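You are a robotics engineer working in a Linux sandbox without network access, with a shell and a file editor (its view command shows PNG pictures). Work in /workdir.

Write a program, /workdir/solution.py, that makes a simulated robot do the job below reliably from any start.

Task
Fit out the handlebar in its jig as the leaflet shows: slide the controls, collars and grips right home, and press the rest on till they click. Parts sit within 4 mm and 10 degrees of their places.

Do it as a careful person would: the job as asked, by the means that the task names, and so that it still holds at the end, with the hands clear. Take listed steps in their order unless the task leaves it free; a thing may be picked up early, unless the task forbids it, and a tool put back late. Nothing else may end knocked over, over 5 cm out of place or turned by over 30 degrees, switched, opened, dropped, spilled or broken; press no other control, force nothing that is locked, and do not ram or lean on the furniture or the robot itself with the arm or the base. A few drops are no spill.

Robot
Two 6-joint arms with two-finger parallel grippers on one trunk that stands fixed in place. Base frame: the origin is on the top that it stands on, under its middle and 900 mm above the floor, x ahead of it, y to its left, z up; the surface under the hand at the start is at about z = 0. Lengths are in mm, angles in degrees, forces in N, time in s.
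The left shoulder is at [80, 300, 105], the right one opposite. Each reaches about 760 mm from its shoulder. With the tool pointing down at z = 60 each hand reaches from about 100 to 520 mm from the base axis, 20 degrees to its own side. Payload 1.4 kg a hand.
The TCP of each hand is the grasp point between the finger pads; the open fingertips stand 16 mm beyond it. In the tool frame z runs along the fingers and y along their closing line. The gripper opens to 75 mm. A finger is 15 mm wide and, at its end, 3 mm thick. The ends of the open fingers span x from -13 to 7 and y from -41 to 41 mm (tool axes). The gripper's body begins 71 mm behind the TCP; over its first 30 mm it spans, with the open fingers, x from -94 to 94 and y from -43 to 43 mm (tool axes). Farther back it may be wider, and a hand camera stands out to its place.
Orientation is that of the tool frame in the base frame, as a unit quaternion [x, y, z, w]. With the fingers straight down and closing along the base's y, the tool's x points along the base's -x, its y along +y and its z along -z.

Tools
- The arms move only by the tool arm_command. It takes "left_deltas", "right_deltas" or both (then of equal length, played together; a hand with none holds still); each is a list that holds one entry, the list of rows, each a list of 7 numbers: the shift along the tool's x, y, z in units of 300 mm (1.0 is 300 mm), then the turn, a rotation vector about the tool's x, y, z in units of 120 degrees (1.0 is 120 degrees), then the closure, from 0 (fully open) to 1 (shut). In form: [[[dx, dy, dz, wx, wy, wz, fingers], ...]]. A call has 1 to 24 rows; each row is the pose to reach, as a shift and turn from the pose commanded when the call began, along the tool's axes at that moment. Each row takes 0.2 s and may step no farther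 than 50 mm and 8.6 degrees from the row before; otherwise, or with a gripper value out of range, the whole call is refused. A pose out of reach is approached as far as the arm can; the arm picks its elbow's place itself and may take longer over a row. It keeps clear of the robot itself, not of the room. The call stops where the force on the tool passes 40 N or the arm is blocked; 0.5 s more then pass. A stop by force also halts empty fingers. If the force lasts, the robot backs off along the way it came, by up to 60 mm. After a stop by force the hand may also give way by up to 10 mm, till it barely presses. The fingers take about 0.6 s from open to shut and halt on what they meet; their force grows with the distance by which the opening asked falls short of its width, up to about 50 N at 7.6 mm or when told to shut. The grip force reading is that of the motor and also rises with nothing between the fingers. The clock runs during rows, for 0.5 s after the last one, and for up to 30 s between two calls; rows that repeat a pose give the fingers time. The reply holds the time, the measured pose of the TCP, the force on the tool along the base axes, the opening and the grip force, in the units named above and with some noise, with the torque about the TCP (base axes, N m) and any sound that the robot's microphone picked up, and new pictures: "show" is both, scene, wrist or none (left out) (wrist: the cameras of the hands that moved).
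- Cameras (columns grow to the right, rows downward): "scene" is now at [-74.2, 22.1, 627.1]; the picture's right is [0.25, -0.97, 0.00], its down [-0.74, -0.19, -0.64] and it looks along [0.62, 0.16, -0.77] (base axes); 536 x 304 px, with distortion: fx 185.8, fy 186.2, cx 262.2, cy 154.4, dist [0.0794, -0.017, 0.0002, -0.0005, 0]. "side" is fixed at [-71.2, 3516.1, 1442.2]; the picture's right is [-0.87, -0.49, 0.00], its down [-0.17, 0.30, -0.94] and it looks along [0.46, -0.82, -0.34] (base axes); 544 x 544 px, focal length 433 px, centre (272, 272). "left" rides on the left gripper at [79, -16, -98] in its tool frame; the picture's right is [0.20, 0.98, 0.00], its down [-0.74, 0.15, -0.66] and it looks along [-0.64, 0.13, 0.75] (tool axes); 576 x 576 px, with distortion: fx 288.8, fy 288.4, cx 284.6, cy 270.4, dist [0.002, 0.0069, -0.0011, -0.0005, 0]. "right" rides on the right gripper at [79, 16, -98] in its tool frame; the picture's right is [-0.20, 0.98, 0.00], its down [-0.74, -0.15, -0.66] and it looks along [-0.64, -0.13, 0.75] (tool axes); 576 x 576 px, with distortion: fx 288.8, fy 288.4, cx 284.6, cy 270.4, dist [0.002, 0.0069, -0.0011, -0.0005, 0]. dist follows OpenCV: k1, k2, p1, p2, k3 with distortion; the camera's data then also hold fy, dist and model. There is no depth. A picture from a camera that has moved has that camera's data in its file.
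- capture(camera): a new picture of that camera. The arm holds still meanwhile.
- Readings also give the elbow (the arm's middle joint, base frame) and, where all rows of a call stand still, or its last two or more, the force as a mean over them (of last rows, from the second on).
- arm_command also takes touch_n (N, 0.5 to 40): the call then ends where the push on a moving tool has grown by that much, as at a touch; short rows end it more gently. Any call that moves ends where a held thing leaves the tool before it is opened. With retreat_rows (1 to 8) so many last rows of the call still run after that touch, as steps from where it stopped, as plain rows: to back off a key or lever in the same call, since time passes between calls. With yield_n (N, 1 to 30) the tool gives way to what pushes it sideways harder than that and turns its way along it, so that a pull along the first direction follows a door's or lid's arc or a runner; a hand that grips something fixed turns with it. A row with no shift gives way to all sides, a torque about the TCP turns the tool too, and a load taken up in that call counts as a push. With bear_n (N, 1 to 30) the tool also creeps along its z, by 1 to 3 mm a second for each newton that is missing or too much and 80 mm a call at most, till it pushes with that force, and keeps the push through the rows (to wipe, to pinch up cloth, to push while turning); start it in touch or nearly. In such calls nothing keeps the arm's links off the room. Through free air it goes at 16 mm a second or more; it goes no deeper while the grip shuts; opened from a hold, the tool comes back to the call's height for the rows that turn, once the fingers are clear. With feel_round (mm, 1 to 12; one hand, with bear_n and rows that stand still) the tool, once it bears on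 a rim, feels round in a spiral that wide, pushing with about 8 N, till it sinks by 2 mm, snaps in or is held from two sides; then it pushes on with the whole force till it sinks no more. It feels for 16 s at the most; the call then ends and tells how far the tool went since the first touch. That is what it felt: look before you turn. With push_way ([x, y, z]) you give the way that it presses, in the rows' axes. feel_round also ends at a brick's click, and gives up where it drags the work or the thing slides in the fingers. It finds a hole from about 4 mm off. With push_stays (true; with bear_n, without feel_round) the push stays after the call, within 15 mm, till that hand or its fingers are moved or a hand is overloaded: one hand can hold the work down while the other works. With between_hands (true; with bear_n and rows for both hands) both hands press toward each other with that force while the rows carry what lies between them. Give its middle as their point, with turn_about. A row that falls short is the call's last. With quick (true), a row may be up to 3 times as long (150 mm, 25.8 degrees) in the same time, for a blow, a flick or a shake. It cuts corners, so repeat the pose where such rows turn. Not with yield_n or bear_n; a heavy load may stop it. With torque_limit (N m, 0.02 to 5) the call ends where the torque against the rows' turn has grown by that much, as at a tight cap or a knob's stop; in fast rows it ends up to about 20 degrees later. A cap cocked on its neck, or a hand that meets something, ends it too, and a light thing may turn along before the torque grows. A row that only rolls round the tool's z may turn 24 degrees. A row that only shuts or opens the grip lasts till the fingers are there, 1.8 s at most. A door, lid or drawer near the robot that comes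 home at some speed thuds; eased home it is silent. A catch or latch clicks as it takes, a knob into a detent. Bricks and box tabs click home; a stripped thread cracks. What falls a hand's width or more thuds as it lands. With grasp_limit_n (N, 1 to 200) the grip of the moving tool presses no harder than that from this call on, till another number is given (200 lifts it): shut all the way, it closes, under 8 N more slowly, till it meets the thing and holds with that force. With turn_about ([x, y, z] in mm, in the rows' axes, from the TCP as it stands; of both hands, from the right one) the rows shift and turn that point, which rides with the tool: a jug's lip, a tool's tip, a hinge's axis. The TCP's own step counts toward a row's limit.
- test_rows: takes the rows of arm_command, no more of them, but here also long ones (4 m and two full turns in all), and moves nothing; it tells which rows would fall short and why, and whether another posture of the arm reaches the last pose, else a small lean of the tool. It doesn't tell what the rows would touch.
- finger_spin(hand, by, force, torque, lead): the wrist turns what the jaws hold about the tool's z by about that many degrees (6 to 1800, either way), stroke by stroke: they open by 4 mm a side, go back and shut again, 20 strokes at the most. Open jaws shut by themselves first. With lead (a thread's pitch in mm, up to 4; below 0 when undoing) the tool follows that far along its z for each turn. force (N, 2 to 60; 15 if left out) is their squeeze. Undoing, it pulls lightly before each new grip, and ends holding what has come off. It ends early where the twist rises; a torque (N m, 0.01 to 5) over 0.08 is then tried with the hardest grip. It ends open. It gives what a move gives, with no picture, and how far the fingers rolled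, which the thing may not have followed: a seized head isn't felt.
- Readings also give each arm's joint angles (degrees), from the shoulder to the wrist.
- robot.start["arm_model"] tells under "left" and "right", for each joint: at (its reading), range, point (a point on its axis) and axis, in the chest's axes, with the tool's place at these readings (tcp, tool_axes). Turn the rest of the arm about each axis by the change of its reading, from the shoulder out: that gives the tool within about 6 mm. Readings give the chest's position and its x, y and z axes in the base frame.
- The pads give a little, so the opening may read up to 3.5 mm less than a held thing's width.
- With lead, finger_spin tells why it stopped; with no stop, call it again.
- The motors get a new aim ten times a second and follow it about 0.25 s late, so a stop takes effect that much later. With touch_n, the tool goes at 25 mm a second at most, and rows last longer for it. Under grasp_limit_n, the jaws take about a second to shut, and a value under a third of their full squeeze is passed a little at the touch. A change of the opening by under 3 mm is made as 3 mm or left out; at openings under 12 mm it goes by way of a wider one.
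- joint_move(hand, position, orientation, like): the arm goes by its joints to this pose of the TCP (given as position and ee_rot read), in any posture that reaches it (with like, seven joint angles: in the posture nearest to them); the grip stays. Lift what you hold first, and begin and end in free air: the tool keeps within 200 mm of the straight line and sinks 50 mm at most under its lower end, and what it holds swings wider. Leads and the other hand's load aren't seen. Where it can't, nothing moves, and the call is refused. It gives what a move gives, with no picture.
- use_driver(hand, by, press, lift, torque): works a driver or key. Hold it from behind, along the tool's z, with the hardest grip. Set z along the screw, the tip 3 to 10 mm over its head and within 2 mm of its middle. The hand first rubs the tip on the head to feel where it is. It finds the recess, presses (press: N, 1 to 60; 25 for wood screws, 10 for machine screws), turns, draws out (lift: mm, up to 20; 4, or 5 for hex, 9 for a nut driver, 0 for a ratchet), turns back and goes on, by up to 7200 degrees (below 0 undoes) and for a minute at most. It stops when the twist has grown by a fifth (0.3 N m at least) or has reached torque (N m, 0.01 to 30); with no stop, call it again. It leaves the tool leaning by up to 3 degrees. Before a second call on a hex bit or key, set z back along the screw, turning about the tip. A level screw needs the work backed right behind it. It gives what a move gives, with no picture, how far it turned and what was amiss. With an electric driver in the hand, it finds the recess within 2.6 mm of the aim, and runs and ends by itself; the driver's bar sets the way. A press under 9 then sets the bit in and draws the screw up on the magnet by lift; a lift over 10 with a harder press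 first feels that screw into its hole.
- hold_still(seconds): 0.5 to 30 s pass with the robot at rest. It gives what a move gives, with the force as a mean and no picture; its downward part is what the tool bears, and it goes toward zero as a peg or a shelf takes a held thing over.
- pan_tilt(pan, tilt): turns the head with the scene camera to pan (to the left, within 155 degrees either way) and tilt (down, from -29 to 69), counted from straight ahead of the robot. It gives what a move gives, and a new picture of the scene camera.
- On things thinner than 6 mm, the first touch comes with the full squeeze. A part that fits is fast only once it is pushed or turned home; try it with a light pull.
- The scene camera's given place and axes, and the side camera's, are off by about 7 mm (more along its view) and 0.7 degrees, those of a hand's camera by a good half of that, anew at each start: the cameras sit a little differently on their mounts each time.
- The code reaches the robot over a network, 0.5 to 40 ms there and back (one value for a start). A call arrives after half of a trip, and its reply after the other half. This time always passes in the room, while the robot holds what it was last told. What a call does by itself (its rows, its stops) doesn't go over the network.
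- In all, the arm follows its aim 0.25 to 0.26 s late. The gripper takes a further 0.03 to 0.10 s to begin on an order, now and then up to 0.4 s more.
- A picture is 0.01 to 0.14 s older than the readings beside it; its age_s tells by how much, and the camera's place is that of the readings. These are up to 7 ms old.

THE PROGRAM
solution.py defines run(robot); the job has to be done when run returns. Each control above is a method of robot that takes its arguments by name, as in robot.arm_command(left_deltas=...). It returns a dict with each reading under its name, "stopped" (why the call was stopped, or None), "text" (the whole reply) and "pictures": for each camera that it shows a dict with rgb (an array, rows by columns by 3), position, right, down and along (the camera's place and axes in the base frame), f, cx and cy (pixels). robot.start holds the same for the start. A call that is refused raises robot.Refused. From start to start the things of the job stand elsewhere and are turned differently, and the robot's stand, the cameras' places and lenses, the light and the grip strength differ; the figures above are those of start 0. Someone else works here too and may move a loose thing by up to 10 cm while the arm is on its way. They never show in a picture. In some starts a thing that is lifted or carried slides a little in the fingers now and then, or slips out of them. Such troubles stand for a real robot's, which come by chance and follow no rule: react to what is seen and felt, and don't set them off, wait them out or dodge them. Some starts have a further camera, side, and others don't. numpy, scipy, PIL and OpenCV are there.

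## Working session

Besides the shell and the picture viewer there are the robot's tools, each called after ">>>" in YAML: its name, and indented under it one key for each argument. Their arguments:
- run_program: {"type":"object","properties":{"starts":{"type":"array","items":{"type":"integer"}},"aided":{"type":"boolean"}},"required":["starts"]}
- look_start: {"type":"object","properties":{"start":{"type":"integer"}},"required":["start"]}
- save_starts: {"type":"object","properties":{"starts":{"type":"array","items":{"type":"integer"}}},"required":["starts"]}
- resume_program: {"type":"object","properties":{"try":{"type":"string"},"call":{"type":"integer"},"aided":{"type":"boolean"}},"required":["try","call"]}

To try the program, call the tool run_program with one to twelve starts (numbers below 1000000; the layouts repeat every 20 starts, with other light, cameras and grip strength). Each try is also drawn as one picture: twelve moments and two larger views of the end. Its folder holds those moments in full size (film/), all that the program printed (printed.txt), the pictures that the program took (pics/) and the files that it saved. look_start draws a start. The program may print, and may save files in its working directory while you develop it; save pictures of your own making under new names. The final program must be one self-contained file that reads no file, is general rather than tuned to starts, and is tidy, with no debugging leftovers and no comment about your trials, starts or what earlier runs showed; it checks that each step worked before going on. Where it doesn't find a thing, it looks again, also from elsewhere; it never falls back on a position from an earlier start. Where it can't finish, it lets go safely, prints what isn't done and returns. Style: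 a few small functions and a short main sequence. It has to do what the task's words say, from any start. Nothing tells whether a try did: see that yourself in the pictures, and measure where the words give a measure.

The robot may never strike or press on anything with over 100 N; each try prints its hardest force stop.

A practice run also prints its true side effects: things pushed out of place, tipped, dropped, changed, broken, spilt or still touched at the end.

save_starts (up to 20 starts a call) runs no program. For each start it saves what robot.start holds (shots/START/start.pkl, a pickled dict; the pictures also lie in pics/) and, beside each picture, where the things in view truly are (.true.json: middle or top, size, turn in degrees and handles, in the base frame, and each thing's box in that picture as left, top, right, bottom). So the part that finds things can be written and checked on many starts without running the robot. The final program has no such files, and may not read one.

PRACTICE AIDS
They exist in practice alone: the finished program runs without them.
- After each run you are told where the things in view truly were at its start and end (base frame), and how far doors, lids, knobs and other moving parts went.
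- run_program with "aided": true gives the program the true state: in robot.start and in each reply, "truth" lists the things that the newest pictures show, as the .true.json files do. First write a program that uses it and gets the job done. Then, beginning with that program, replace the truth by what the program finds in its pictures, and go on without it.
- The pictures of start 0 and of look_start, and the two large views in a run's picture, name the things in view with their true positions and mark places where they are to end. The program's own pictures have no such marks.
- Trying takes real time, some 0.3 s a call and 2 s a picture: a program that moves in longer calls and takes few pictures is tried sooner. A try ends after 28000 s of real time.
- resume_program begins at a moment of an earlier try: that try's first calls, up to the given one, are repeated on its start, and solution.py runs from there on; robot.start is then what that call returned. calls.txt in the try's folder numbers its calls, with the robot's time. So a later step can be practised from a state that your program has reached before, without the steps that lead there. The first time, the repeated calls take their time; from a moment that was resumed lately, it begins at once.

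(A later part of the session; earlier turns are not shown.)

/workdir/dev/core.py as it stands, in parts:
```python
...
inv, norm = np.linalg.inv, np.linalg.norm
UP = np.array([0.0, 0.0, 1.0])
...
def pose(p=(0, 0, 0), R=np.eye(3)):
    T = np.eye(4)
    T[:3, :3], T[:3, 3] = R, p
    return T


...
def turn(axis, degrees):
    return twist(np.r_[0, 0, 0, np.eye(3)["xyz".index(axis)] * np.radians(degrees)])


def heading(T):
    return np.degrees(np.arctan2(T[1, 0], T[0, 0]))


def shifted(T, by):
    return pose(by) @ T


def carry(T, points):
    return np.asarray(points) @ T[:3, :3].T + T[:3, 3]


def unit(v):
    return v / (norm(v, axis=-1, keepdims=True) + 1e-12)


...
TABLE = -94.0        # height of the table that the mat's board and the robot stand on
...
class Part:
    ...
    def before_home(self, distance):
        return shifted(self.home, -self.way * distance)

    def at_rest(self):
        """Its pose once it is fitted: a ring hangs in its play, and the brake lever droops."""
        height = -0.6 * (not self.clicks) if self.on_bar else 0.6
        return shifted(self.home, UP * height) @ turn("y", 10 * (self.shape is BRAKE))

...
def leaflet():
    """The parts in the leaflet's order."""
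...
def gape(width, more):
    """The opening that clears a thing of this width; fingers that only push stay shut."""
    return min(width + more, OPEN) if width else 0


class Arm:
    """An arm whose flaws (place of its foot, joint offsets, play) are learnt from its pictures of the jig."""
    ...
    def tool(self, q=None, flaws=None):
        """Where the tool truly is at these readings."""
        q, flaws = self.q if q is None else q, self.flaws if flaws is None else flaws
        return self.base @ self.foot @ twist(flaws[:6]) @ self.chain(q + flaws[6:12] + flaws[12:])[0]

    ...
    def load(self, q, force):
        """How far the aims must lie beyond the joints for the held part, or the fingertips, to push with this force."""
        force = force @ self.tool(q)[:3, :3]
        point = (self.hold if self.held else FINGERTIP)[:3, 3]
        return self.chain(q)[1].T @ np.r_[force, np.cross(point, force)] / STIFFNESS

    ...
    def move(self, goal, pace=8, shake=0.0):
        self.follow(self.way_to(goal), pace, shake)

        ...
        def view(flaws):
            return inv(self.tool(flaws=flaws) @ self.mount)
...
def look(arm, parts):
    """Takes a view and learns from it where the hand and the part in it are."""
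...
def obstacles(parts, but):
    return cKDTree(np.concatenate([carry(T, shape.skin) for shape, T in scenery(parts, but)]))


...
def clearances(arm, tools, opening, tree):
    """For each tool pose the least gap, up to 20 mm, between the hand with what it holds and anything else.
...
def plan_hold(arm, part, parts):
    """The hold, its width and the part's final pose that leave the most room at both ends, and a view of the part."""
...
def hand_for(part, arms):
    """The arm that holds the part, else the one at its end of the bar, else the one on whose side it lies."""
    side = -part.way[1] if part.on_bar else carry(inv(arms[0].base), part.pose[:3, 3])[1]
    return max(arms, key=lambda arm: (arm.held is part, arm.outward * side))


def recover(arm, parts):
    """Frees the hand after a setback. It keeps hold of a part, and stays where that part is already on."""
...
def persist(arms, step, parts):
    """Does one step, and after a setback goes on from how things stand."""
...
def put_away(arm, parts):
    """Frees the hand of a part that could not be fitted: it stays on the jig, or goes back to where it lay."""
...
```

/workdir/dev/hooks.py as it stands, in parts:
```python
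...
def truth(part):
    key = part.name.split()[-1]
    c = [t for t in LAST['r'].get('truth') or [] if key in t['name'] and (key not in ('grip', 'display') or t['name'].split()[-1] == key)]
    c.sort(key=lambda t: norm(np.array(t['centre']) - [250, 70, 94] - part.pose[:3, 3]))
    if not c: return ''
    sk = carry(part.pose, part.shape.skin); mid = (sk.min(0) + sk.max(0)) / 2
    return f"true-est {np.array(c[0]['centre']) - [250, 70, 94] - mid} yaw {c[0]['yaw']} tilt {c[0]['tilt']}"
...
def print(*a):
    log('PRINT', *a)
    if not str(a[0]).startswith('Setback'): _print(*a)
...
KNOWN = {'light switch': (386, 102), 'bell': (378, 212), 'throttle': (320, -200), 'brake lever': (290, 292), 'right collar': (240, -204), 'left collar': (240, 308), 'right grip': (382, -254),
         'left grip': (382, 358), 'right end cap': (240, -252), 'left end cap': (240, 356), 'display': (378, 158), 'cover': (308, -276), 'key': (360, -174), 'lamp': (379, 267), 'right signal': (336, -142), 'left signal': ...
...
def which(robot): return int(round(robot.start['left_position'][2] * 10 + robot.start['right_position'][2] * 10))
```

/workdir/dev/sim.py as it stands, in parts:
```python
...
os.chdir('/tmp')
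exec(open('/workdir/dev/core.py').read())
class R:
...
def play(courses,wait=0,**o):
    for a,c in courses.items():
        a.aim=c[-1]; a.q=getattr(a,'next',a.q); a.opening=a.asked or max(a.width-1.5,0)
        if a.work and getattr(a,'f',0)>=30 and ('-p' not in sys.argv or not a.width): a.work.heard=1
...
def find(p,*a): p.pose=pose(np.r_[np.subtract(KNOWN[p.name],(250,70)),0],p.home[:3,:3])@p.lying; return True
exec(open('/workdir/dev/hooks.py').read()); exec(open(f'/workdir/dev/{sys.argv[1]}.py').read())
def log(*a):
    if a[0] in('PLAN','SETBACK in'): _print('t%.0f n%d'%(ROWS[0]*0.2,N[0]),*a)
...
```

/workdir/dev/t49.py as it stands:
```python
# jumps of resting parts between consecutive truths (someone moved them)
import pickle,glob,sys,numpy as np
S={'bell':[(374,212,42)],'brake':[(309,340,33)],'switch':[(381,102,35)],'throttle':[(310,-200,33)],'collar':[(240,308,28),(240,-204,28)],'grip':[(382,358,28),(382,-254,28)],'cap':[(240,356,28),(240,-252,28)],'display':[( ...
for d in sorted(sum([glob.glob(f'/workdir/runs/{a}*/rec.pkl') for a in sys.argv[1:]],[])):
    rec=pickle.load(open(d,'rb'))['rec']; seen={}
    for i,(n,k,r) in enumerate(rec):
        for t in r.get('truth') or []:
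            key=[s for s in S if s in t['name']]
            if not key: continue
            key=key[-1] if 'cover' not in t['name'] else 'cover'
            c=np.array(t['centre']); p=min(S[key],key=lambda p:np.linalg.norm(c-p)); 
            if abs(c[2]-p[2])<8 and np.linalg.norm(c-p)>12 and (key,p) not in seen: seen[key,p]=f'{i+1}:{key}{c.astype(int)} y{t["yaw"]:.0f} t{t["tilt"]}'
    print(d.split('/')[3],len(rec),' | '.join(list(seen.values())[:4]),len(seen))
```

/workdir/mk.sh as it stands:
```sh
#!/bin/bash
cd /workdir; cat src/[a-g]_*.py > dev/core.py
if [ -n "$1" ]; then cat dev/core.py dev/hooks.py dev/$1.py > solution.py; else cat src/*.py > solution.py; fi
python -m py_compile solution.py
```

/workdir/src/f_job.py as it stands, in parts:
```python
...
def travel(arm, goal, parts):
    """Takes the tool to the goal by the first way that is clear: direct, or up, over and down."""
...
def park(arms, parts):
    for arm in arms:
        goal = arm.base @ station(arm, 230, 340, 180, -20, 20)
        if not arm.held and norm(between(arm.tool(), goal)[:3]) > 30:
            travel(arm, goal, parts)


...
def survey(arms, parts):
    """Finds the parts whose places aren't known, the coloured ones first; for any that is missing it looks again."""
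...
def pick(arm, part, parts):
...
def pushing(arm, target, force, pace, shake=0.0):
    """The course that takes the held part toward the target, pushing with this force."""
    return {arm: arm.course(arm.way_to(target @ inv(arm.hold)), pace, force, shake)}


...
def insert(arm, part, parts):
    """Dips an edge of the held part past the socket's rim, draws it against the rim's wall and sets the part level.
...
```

```bash
cd /workdir && sed -n '/^def insert/,/^def engage/p' dev/src_v4/f_job.py; cat dev/t52.py; cat dev/smoke.py
```

```text
def insert(arm, part, parts):
    """Dips a corner of the held part past the socket's rim, draws it against the rim's wall and sets the part level."""
    def dipped(corner):
        slope, nose = np.minimum(1.5 / foot, 0.1) * corner, carry(part.home, part.nose)
        return pose(nose + UP * (RIM - 1.5)) @ twist((0, 0, 0, -slope[1], slope[0], 0)) @ pose(-nose) @ part.home

    def room(corner):
        T = shifted(dipped(corner), UP * 6) @ inv(arm.hold)
        return min(arm.leeway(T) - 3, clearances(arm, [T], arm.opening, tree)[0])
    foot, tree = part.shape.skin[part.shape.skin[:, 2] < part.nose[2] + 0.1, :2].max(0), obstacles(parts, part)
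    corner = sorted([(1, 1), (1, -1), (-1, 1), (-1, -1)], key=room, reverse=True)[part.tries % 4]
    T, wall = dipped(corner), np.r_[corner, 0] * (-1 if part.shape is COVER else 1)
    align(arm, shifted(T, UP * 11 - 2 * wall), parts)
    play(pushing(arm, shifted(T, -2 * wall), -UP, 3), wait=1)
    play(pushing(arm, shifted(T, wall), 2.2 * wall - 2 * UP, 4, shake=1.5))
    play(pushing(arm, part.before_home(1.2), wall - 4 * UP, 3, shake=1.6), wait=1)


def engage(arm, part, parts):
# after each insert/thread: true shortfall vs new estimate split along / across the ray
exec(open('/workdir/dev/scene.py').read()); import collections
P={p.name:p for p in leaflet()}; T=collections.defaultdict(list)
for f in sorted(glob.glob(f'/tmp/t47_{sys.argv[1]}_*.pkl')):
    name=f.split(sys.argv[1]+'_')[1][:-4]; L=open(f'/workdir/runs/{name}/log.txt').read().split('\n')
    ends=set(int(l[1:l.index(']')]) for l in L if '>> insert' in l or '>> thread' in l or '>> press' in l or '>> pick' in l or 'not go on' in l)
    for o in pickle.load(open(f,'rb')):
        e=o['e']
        if not e or e['tag']!='held' or o['opening']<5 or o['call'] not in ends: continue
        p=P[e['name']]; along=-e['rel'][:3]@p.way
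        if not p.clicks or along>p.entry+5 or norm(e['rel'][:3])>14: continue
        Rp=twist(np.r_[0,0,0,np.radians(e['rel'][3:])])[:3,:3]@p.home[:3,:3]
        if p.round: 
            best=min(range(0,360,30),key=lambda s:norm((o['tool'][:3,3]-Rp@turn('z',s)[:3,:3]@e['tcp'])-(p.home[:3,3]+e['rel'][:3]))); Rp=Rp@turn('z',best)[:3,:3]
        est=pose(o['tool'][:3,3]-Rp@e['tcp'],Rp); true=e['true']-o['shift']-mid(p,p.home)
        miss=est[:3,3]-p.before_home(1.4)[:3,3]; ray=unit(est[:3,3]-o['camera'][:3,3]); side=unit(np.cross(ray,UP)); up=np.cross(side,ray)
        T[p.name].append((-true@p.way,miss@ray,miss@side,miss@up,-(est[:3,3]-p.home[:3,3])@p.way,name[-2:]))
for k,v in T.items():
    print(k)
    for tag,sel in (('in ',[x for x in v if x[0]<3.3]),('out',[x for x in v if x[0]>=3.3])):
        print('  ',tag,' | '.join('%s %.0f: %.1f %.1f %.1f'%(x[5],*x[:4]) for x in sel[::1+len(sel)//14]))
# runs solution.py against a fake robot that replays start readings: catches hook errors only
import pickle,os,sys,numpy as np
os.chdir('/tmp')
g={'__name__':'sol'}; exec(open('/workdir/solution.py').read(),g)
st=pickle.load(open('/workdir/shots/0/start.pkl','rb'))
class R:
    start=st
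    class Refused(Exception): pass
    def arm_command(s,**k): return dict(st,stopped=None,text='time: 1\nfoo')
    def joint_move(s,**k): return dict(st,stopped=None,text='time: 1\nfoo')
g['run'](R()); print(open('/tmp/log.txt').read()[-1500:] if os.path.exists('/tmp/log.txt') else '')
```

```bash
cd /workdir && export OMP_NUM_THREADS=1 OPENBLAS_NUM_THREADS=1 && cat > dev/e7.py <<'E'
VAR = [2]; OFF = [np.zeros(3)]
_draw = draw
def draw(arm, T, wall):
    if VAR[0] == 0:
        play(pushing(arm, shifted(T, -2.5 * wall), -UP, 3), wait=1)
        play(pushing(arm, shifted(T, wall), 2.2 * wall - 2 * UP, 4, shake=1.5))
    elif VAR[0] == 1:
        play(pushing(arm, shifted(T, -2.5 * wall), -2 * UP, 3), wait=1)
        for s in (-1, 0.7, 2.2): play(pushing(arm, shifted(T, s * wall), -3.2 * UP, 3, shake=1.5))
    else: _draw(arm, T, wall)
_align = align
def align(arm, target, parts):
    _align(arm, target, parts); arm.hold = inv(arm.tool()) @ shifted(arm.tool() @ arm.hold, OFF[0])
_has = has_caught
def has_caught(part, view):
    c = _has(part, view); miss, ray = part.pose[:3, 3] - part.before_home(1.3)[:3, 3], unit(part.pose[:3, 3] - view.camera[:3, 3])
    side = unit(np.cross(ray, UP))
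    log('TRY', part.name, '|', VAR[0], int(c), part.tries, part.heard, '%.1f %.1f %.1f' % (miss @ ray, miss @ side, miss @ np.cross(side, ray)), '|', OFF[0][:2], truth(part), 'z', part.pose[2, 3].round(1))
    return c
def experiment(robot):
    arms, parts = [Arm(robot, side) for side in ("right", "left")], leaflet()
    survey(arms, parts); n = which(robot); rng = np.random.default_rng(n)
    for i, part in enumerate(parts[10:]):
        try:
            arm = hand_for(part, arms); park([a for a in arms if a is not arm], parts)
            pick(arm, part, parts)
            travel(arm, part.before_home(part.entry + 20) @ inv(arm.hold), parts); look(arm, parts)
            a = rng.uniform(0, 7); OFF[0] = 1.2 * np.array([np.cos(a), np.sin(a), 0])
            for k in range(3):
                VAR[0] = (n + i + k) % 3
                insert(arm, part, parts); has_caught(part, look(arm, parts))
                if part.heard > 0: part.caught = True; break
                arm.move(shifted(arm.tool(), UP * 12), pace=4)
        except Setback as e:
            log('SETBACK trial', e)
            with suppress(Setback): recover(arm, parts)
        VAR[0], OFF[0] = 2, np.zeros(3)
        try: persist(arms, [part], parts)
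        except Setback as e:
            print(e)
            for arm in arms:
                with suppress(Setback): put_away(arm, parts)
    park(arms, parts)
E
./mk.sh e7 && python dev/sim.py e7 0 2>&1 | tail -12; python dev/smoke.py | tail -5
```

```text
t41 n24 PLAN display left t None lean 0 yaw [-90, -90] 49.6
t168 n79 PLAN cover right t None lean 20 yaw [0, 0] 53.8
t296 n134 PLAN key right t None lean 20 yaw [60, 0] 13.6
t433 n189 PLAN lamp left t None lean 20 yaw [-90, -90] 32
t564 n245 PLAN right signal right t None lean 20 yaw [60, 60] 19.2
t698 n306 PLAN left signal right t None lean 30 yaw [30, 0] 19.2
sim s 842.6 calls 366 cpu 16.266486167907715
  File "<string>", line 614, in follow
sol.Setback: the hand met something on its way

[2] END cpu 0.27455425899999997 time 0.0
```

```bash
cd /workdir && export OMP_NUM_THREADS=1 OPENBLAS_NUM_THREADS=1 && python dev/t49.py 017 | tail -20; python dev/t49.py 014 | tail; python dev/t49.py 012 | tail; python - <<'E'
import json,glob
t=json.load(open(sorted(glob.glob('/workdir/shots/0/pics/*scene*.true.json'))[0]))
t=t if isinstance(t,list) else t.get('things',t)
for x in t: print({k:v for k,v in x.items() if k in('name','centre','size','yaw','top')})
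E
```

```text
017_start32 1021 1:grip[240 308  28] y162 t90 | 1:grip[ 240 -204   28] y-5 t90 | 1020:signal[ 358 -153   24] y-84 t1 3
017_start34 646 1:grip[240 308  28] y162 t90 | 1:grip[ 240 -204   28] y-5 t90 2
017_start39 819 1:grip[240 308  28] y162 t90 | 1:grip[ 240 -204   28] y-5 t90 | 453:cover[ 307 -246   21] y-91 t0 | 715:cap[252 333  23] y98 t163 4
017_start40 606 1:grip[240 308  28] y162 t90 | 1:grip[ 240 -204   28] y-5 t90 2
017_start44 707 1:grip[240 308  28] y162 t90 | 3:grip[ 240 -204   28] y-5 t90 | 683:signal[355 129  23] y-26 t49 3
017_start45 877 1:grip[240 308  28] y162 t90 | 1:grip[ 240 -204   28] y-5 t90 2
017_start46 404 1:grip[240 308  28] y162 t90 | 1:grip[ 240 -204   28] y-5 t90 | 313:display[321 178  19] y-89 t0 3
017_start47 177 1:grip[240 308  28] y162 t90 | 3:grip[ 240 -204   28] y-5 t90 2
017_start48 669 1:grip[240 308  28] y162 t90 | 1:grip[ 240 -204   28] y-5 t90 2
017_start49 661 1:grip[240 308  28] y162 t90 | 3:grip[ 240 -204   28] y-5 t90 2
017_start50 745 1:grip[240 308  28] y162 t90 | 1:grip[ 240 -204   28] y-5 t90 | 450:cap[234 343  28] y4 t90 | 450:display[369 144  20] y-91 t0 10
017_start51 678 1:grip[240 308  28] y162 t90 | 1:grip[ 240 -204   28] y-5 t90 2
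014_start34 840 1:grip[240 308  28] y162 t90 | 1:grip[ 240 -204   28] y-5 t90 2
014_start35 841 1:grip[240 308  28] y162 t90 | 1:grip[ 240 -204   28] y-5 t90 2
014_start36 110 1:grip[240 308  28] y162 t90 | 1:grip[ 240 -204   28] y-5 t90 2
014_start37 479 1:grip[240 308  28] y162 t90 | 1:grip[ 240 -204   28] y-5 t90 2
014_start38 325 1:grip[240 308  28] y162 t90 | 1:grip[ 240 -204   28] y-5 t90 2
014_start39 588 1:grip[240 308  28] y162 t90 | 1:grip[ 240 -204   28] y-5 t90 2
014_start40 1053 1:grip[240 308  28] y162 t90 | 1:grip[ 240 -204   28] y-5 t90 2
014_start41 281 1:grip[240 308  28] y162 t90 | 1:grip[ 240 -204   28] y-5 t90 2
014_start42 514 1:grip[240 308  28] y162 t90 | 1:grip[ 240 -204   28] y-5 t90 2
014_start43 283 1:grip[240 308  28] y162 t90 | 1:grip[ 240 -204   28] y-5 t90 2
012_start22 175 1:grip[240 308  28] y162 t90 | 1:grip[ 240 -204   28] y-5 t90 2
012_start23 226 1:grip[240 308  28] y162 t90 | 1:grip[ 240 -204   28] y-5 t90 2
012_start24 164 1:grip[240 308  28] y162 t90 | 1:grip[ 240 -204   28] y-5 t90 2
012_start25 240 1:grip[240 308  28] y162 t90 | 1:grip[ 240 -204   28] y-5 t90 | 237:signal[410 167  22] y172 t90 3
012_start26 93 1:grip[240 308  28] y162 t90 | 1:grip[ 240 -204   28] y-5 t90 2
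012_start27 172 1:grip[240 308  28] y162 t90 | 1:grip[ 240 -204   28] y-5 t90 2
012_start28 235 1:grip[240 308  28] y162 t90 | 1:grip[ 240 -204   28] y-5 t90 | 221:signal[295 -10  24] y56 t146 3
012_start29 225 1:grip[240 308  28] y162 t90 | 1:grip[ 240 -204   28] y-5 t90 | 222:signal[338 152  24] y55 t180 3
012_start30 187 1:grip[240 308  28] y162 t90 | 3:grip[ 240 -204   28] y-5 t90 | 126:lamp[391 265  32] y-90 t45 | 184:signal[370 292  22] y74 t90 4
012_start31 85 1:grip[240 308  28] y162 t90 | 1:grip[ 240 -204   28] y-5 t90 2
{'name': 'brass bell', 'centre': [374.0, 212.0, 42.0], 'size': [38.0, 46.0, 61.0], 'yaw': -90.0}
{'name': 'hand brake lever', 'centre': [309.0, 340.0, 33.0], 'size': [113.0, 69.0, 42.0], 'yaw': -90.0}
{'name': 'light switch', 'centre': [381.0, 102.0, 35.0], 'size': [18.0, 41.0, 45.0], 'yaw': -90.0}
{'name': 'thumb throttle', 'centre': [310.0, -200.0, 33.0], 'size': [18.0, 52.0, 42.0], 'yaw': -90.0}
{'name': 'grip collar', 'centre': [240.0, 308.0, 28.0], 'size': [32.0, 32.0, 10.0], 'yaw': 162.0}
{'name': 'ribbed grip', 'centre': [382.0, 358.0, 28.0], 'size': [33.0, 33.0, 100.0], 'yaw': 180.0}
{'name': 'grip collar', 'centre': [240.0, -204.0, 28.0], 'size': [32.0, 32.0, 10.0], 'yaw': -5.0}
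{'name': 'ribbed grip', 'centre': [382.0, -254.0, 28.0], 'size': [33.0, 33.0, 100.0], 'yaw': -180.0}
{'name': 'bar end cap', 'centre': [240.0, 356.0, 28.0], 'size': [32.0, 32.0, 14.0], 'yaw': 174.0}
{'name': 'bar end cap', 'centre': [240.0, -252.0, 28.0], 'size': [32.0, 32.0, 14.0], 'yaw': 174.0}
{'name': 'speed display', 'centre': [378.0, 158.0, 19.0], 'size': [40.0, 50.0, 14.0], 'yaw': -90.0}
{'name': 'display cover', 'centre': [308.0, -276.0, 21.0], 'size': [54.0, 64.0, 17.0], 'yaw': -90.0}
{'name': 'power key', 'centre': [360.0, -174.0, 20.0], 'size': [14.0, 14.0, 15.0], 'yaw': -90.0}
{'name': 'front lamp', 'centre': [379.0, 267.0, 32.0], 'size': [32.0, 33.0, 39.0], 'yaw': -90.0}
{'name': 'turn signal', 'centre': [336.0, -142.0, 24.0], 'size': [20.0, 20.0, 23.0], 'yaw': -90.0}
{'name': 'turn signal', 'centre': [388.0, -142.0, 24.0], 'size': [20.0, 20.0, 23.0], 'yaw': -90.0}
```

```bash
cd /workdir && export OMP_NUM_THREADS=1 OPENBLAS_NUM_THREADS=1 && cat > dev/t59.py <<'E'
# Monte Carlo: a part is moved by up to 100 mm when its turn comes; can the planner take it?  usage: t59.py n parts...
import pickle,sys; exec(open('/workdir/dev/core.py').read()); np.set_printoptions(precision=1,suppress=True,linewidth=200)
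exec('KNOWN'+open('/workdir/dev/hooks.py').read().split('\nKNOWN')[1].split('\nmain')[0])
class R: start=pickle.load(open('/workdir/shots/0/start.pkl','rb'))
arms=[Arm(R,s) for s in ('right','left')]; rng=np.random.default_rng(1)
for a in arms: a.base=pose((-250,-70,TABLE))
for name in sys.argv[2:]:
    res=[]
    while len(res)<int(sys.argv[1]):
        parts=leaflet(); k=[p.name for p in parts].index(name); part=parts[k]
        for i,p in enumerate(parts): p.pose=p.at_rest() if i<k else pose(np.r_[np.subtract(KNOWN[p.name],(250,70)),0],p.home[:3,:3])@p.lying
        a,r=rng.uniform(0,7),rng.uniform(30,100); part.pose=shifted(part.pose,(r*np.cos(a),r*np.sin(a),0))
        pts=carry(part.pose,part.shape.skin); tree=obstacles(parts,part)
        if tree.query(pts)[0].min()<8 or pts[:,0].max()>170 or (abs(pts[:,1]).min()<45 and pts[:,0].min()<45): continue
        out=[]; T=part.pose
        for arm in sorted(arms,key=lambda a:a is not hand_for(part,arms)):
            part.pose=T
            try:
                hold,w,home=plan_hold(arm,part,parts); out.append('%s %.0f/%.0f c%.0f'%(arm.side[0],(heading(T@hold@turn('y',180))),np.degrees(np.arccos(-hold[2,2])),clearances(arm,[T@hold],gape(w,16),tree)[0])); break
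            except Setback: out.append('-')
        res.append((T[:2,3]+(250,70),out)); print(name,(T[:2,3]+(250,70)).round(),out,flush=True)
E
cp dev/core.py /tmp/core_mc.py; (nohup python dev/t59.py 40 display cover key lamp "right signal" "left signal" > /tmp/mc1.txt 2>&1 &) ; sleep 20; cat /tmp/mc1.txt
```

```text
display [344. 207.] ['l 0/10 c5']
display [354. 137.] ['-', '-']
display [321. 221.] ['l 0/0 c9']
display [346. 211.] ['l -90/10 c1']
display [385. 206.] ['-', '-']
display [339. 128.] ['-', '-']
display [344. 141.] ['-', '-']
display [349.  79.] ['-', '-']
display [339.  72.] ['l 0/0 c2']
display [344. 155.] ['-', '-']
display [358.  71.] ['l -90/0 c0']
display [352. 117.] ['-', '-']
display [384.  73.] ['-', '-']
display [386. 193.] ['-', '-']
display [368. 187.] ['l -90/10 c7']
display [363.  79.] ['l -90/0 c1']
display [360. 132.] ['l -90/10 c0']
display [378.  64.] ['l -90/0 c0']
display [374. 111.] ['l -90/30 c1']
display [333. 184.] ['l 0/0 c2']
display [383. 116.] ['-', '-']
display [350. 169.] ['l -90/10 c0']
display [362. 215.] ['l -90/10 c5']
display [306. 195.] ['l 0/0 c5']
display [370.  98.] ['l -90/30 c0']
display [344. 131.] ['-', '-']
display [370. 192.] ['l -90/10 c9']
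display [385. 120.] ['-', '-']
display [326. 187.] ['l 0/0 c6']
display [374.  96.] ['l -90/0 c0']
display [327.  85.] ['l 0/0 c0']
display [322. 158.] ['l 0/10 c1']
display [357. 206.] ['l -90/10 c2']
display [337. 215.] ['l -90/10 c0']
display [330.  77.] ['l 0/0 c0']
```

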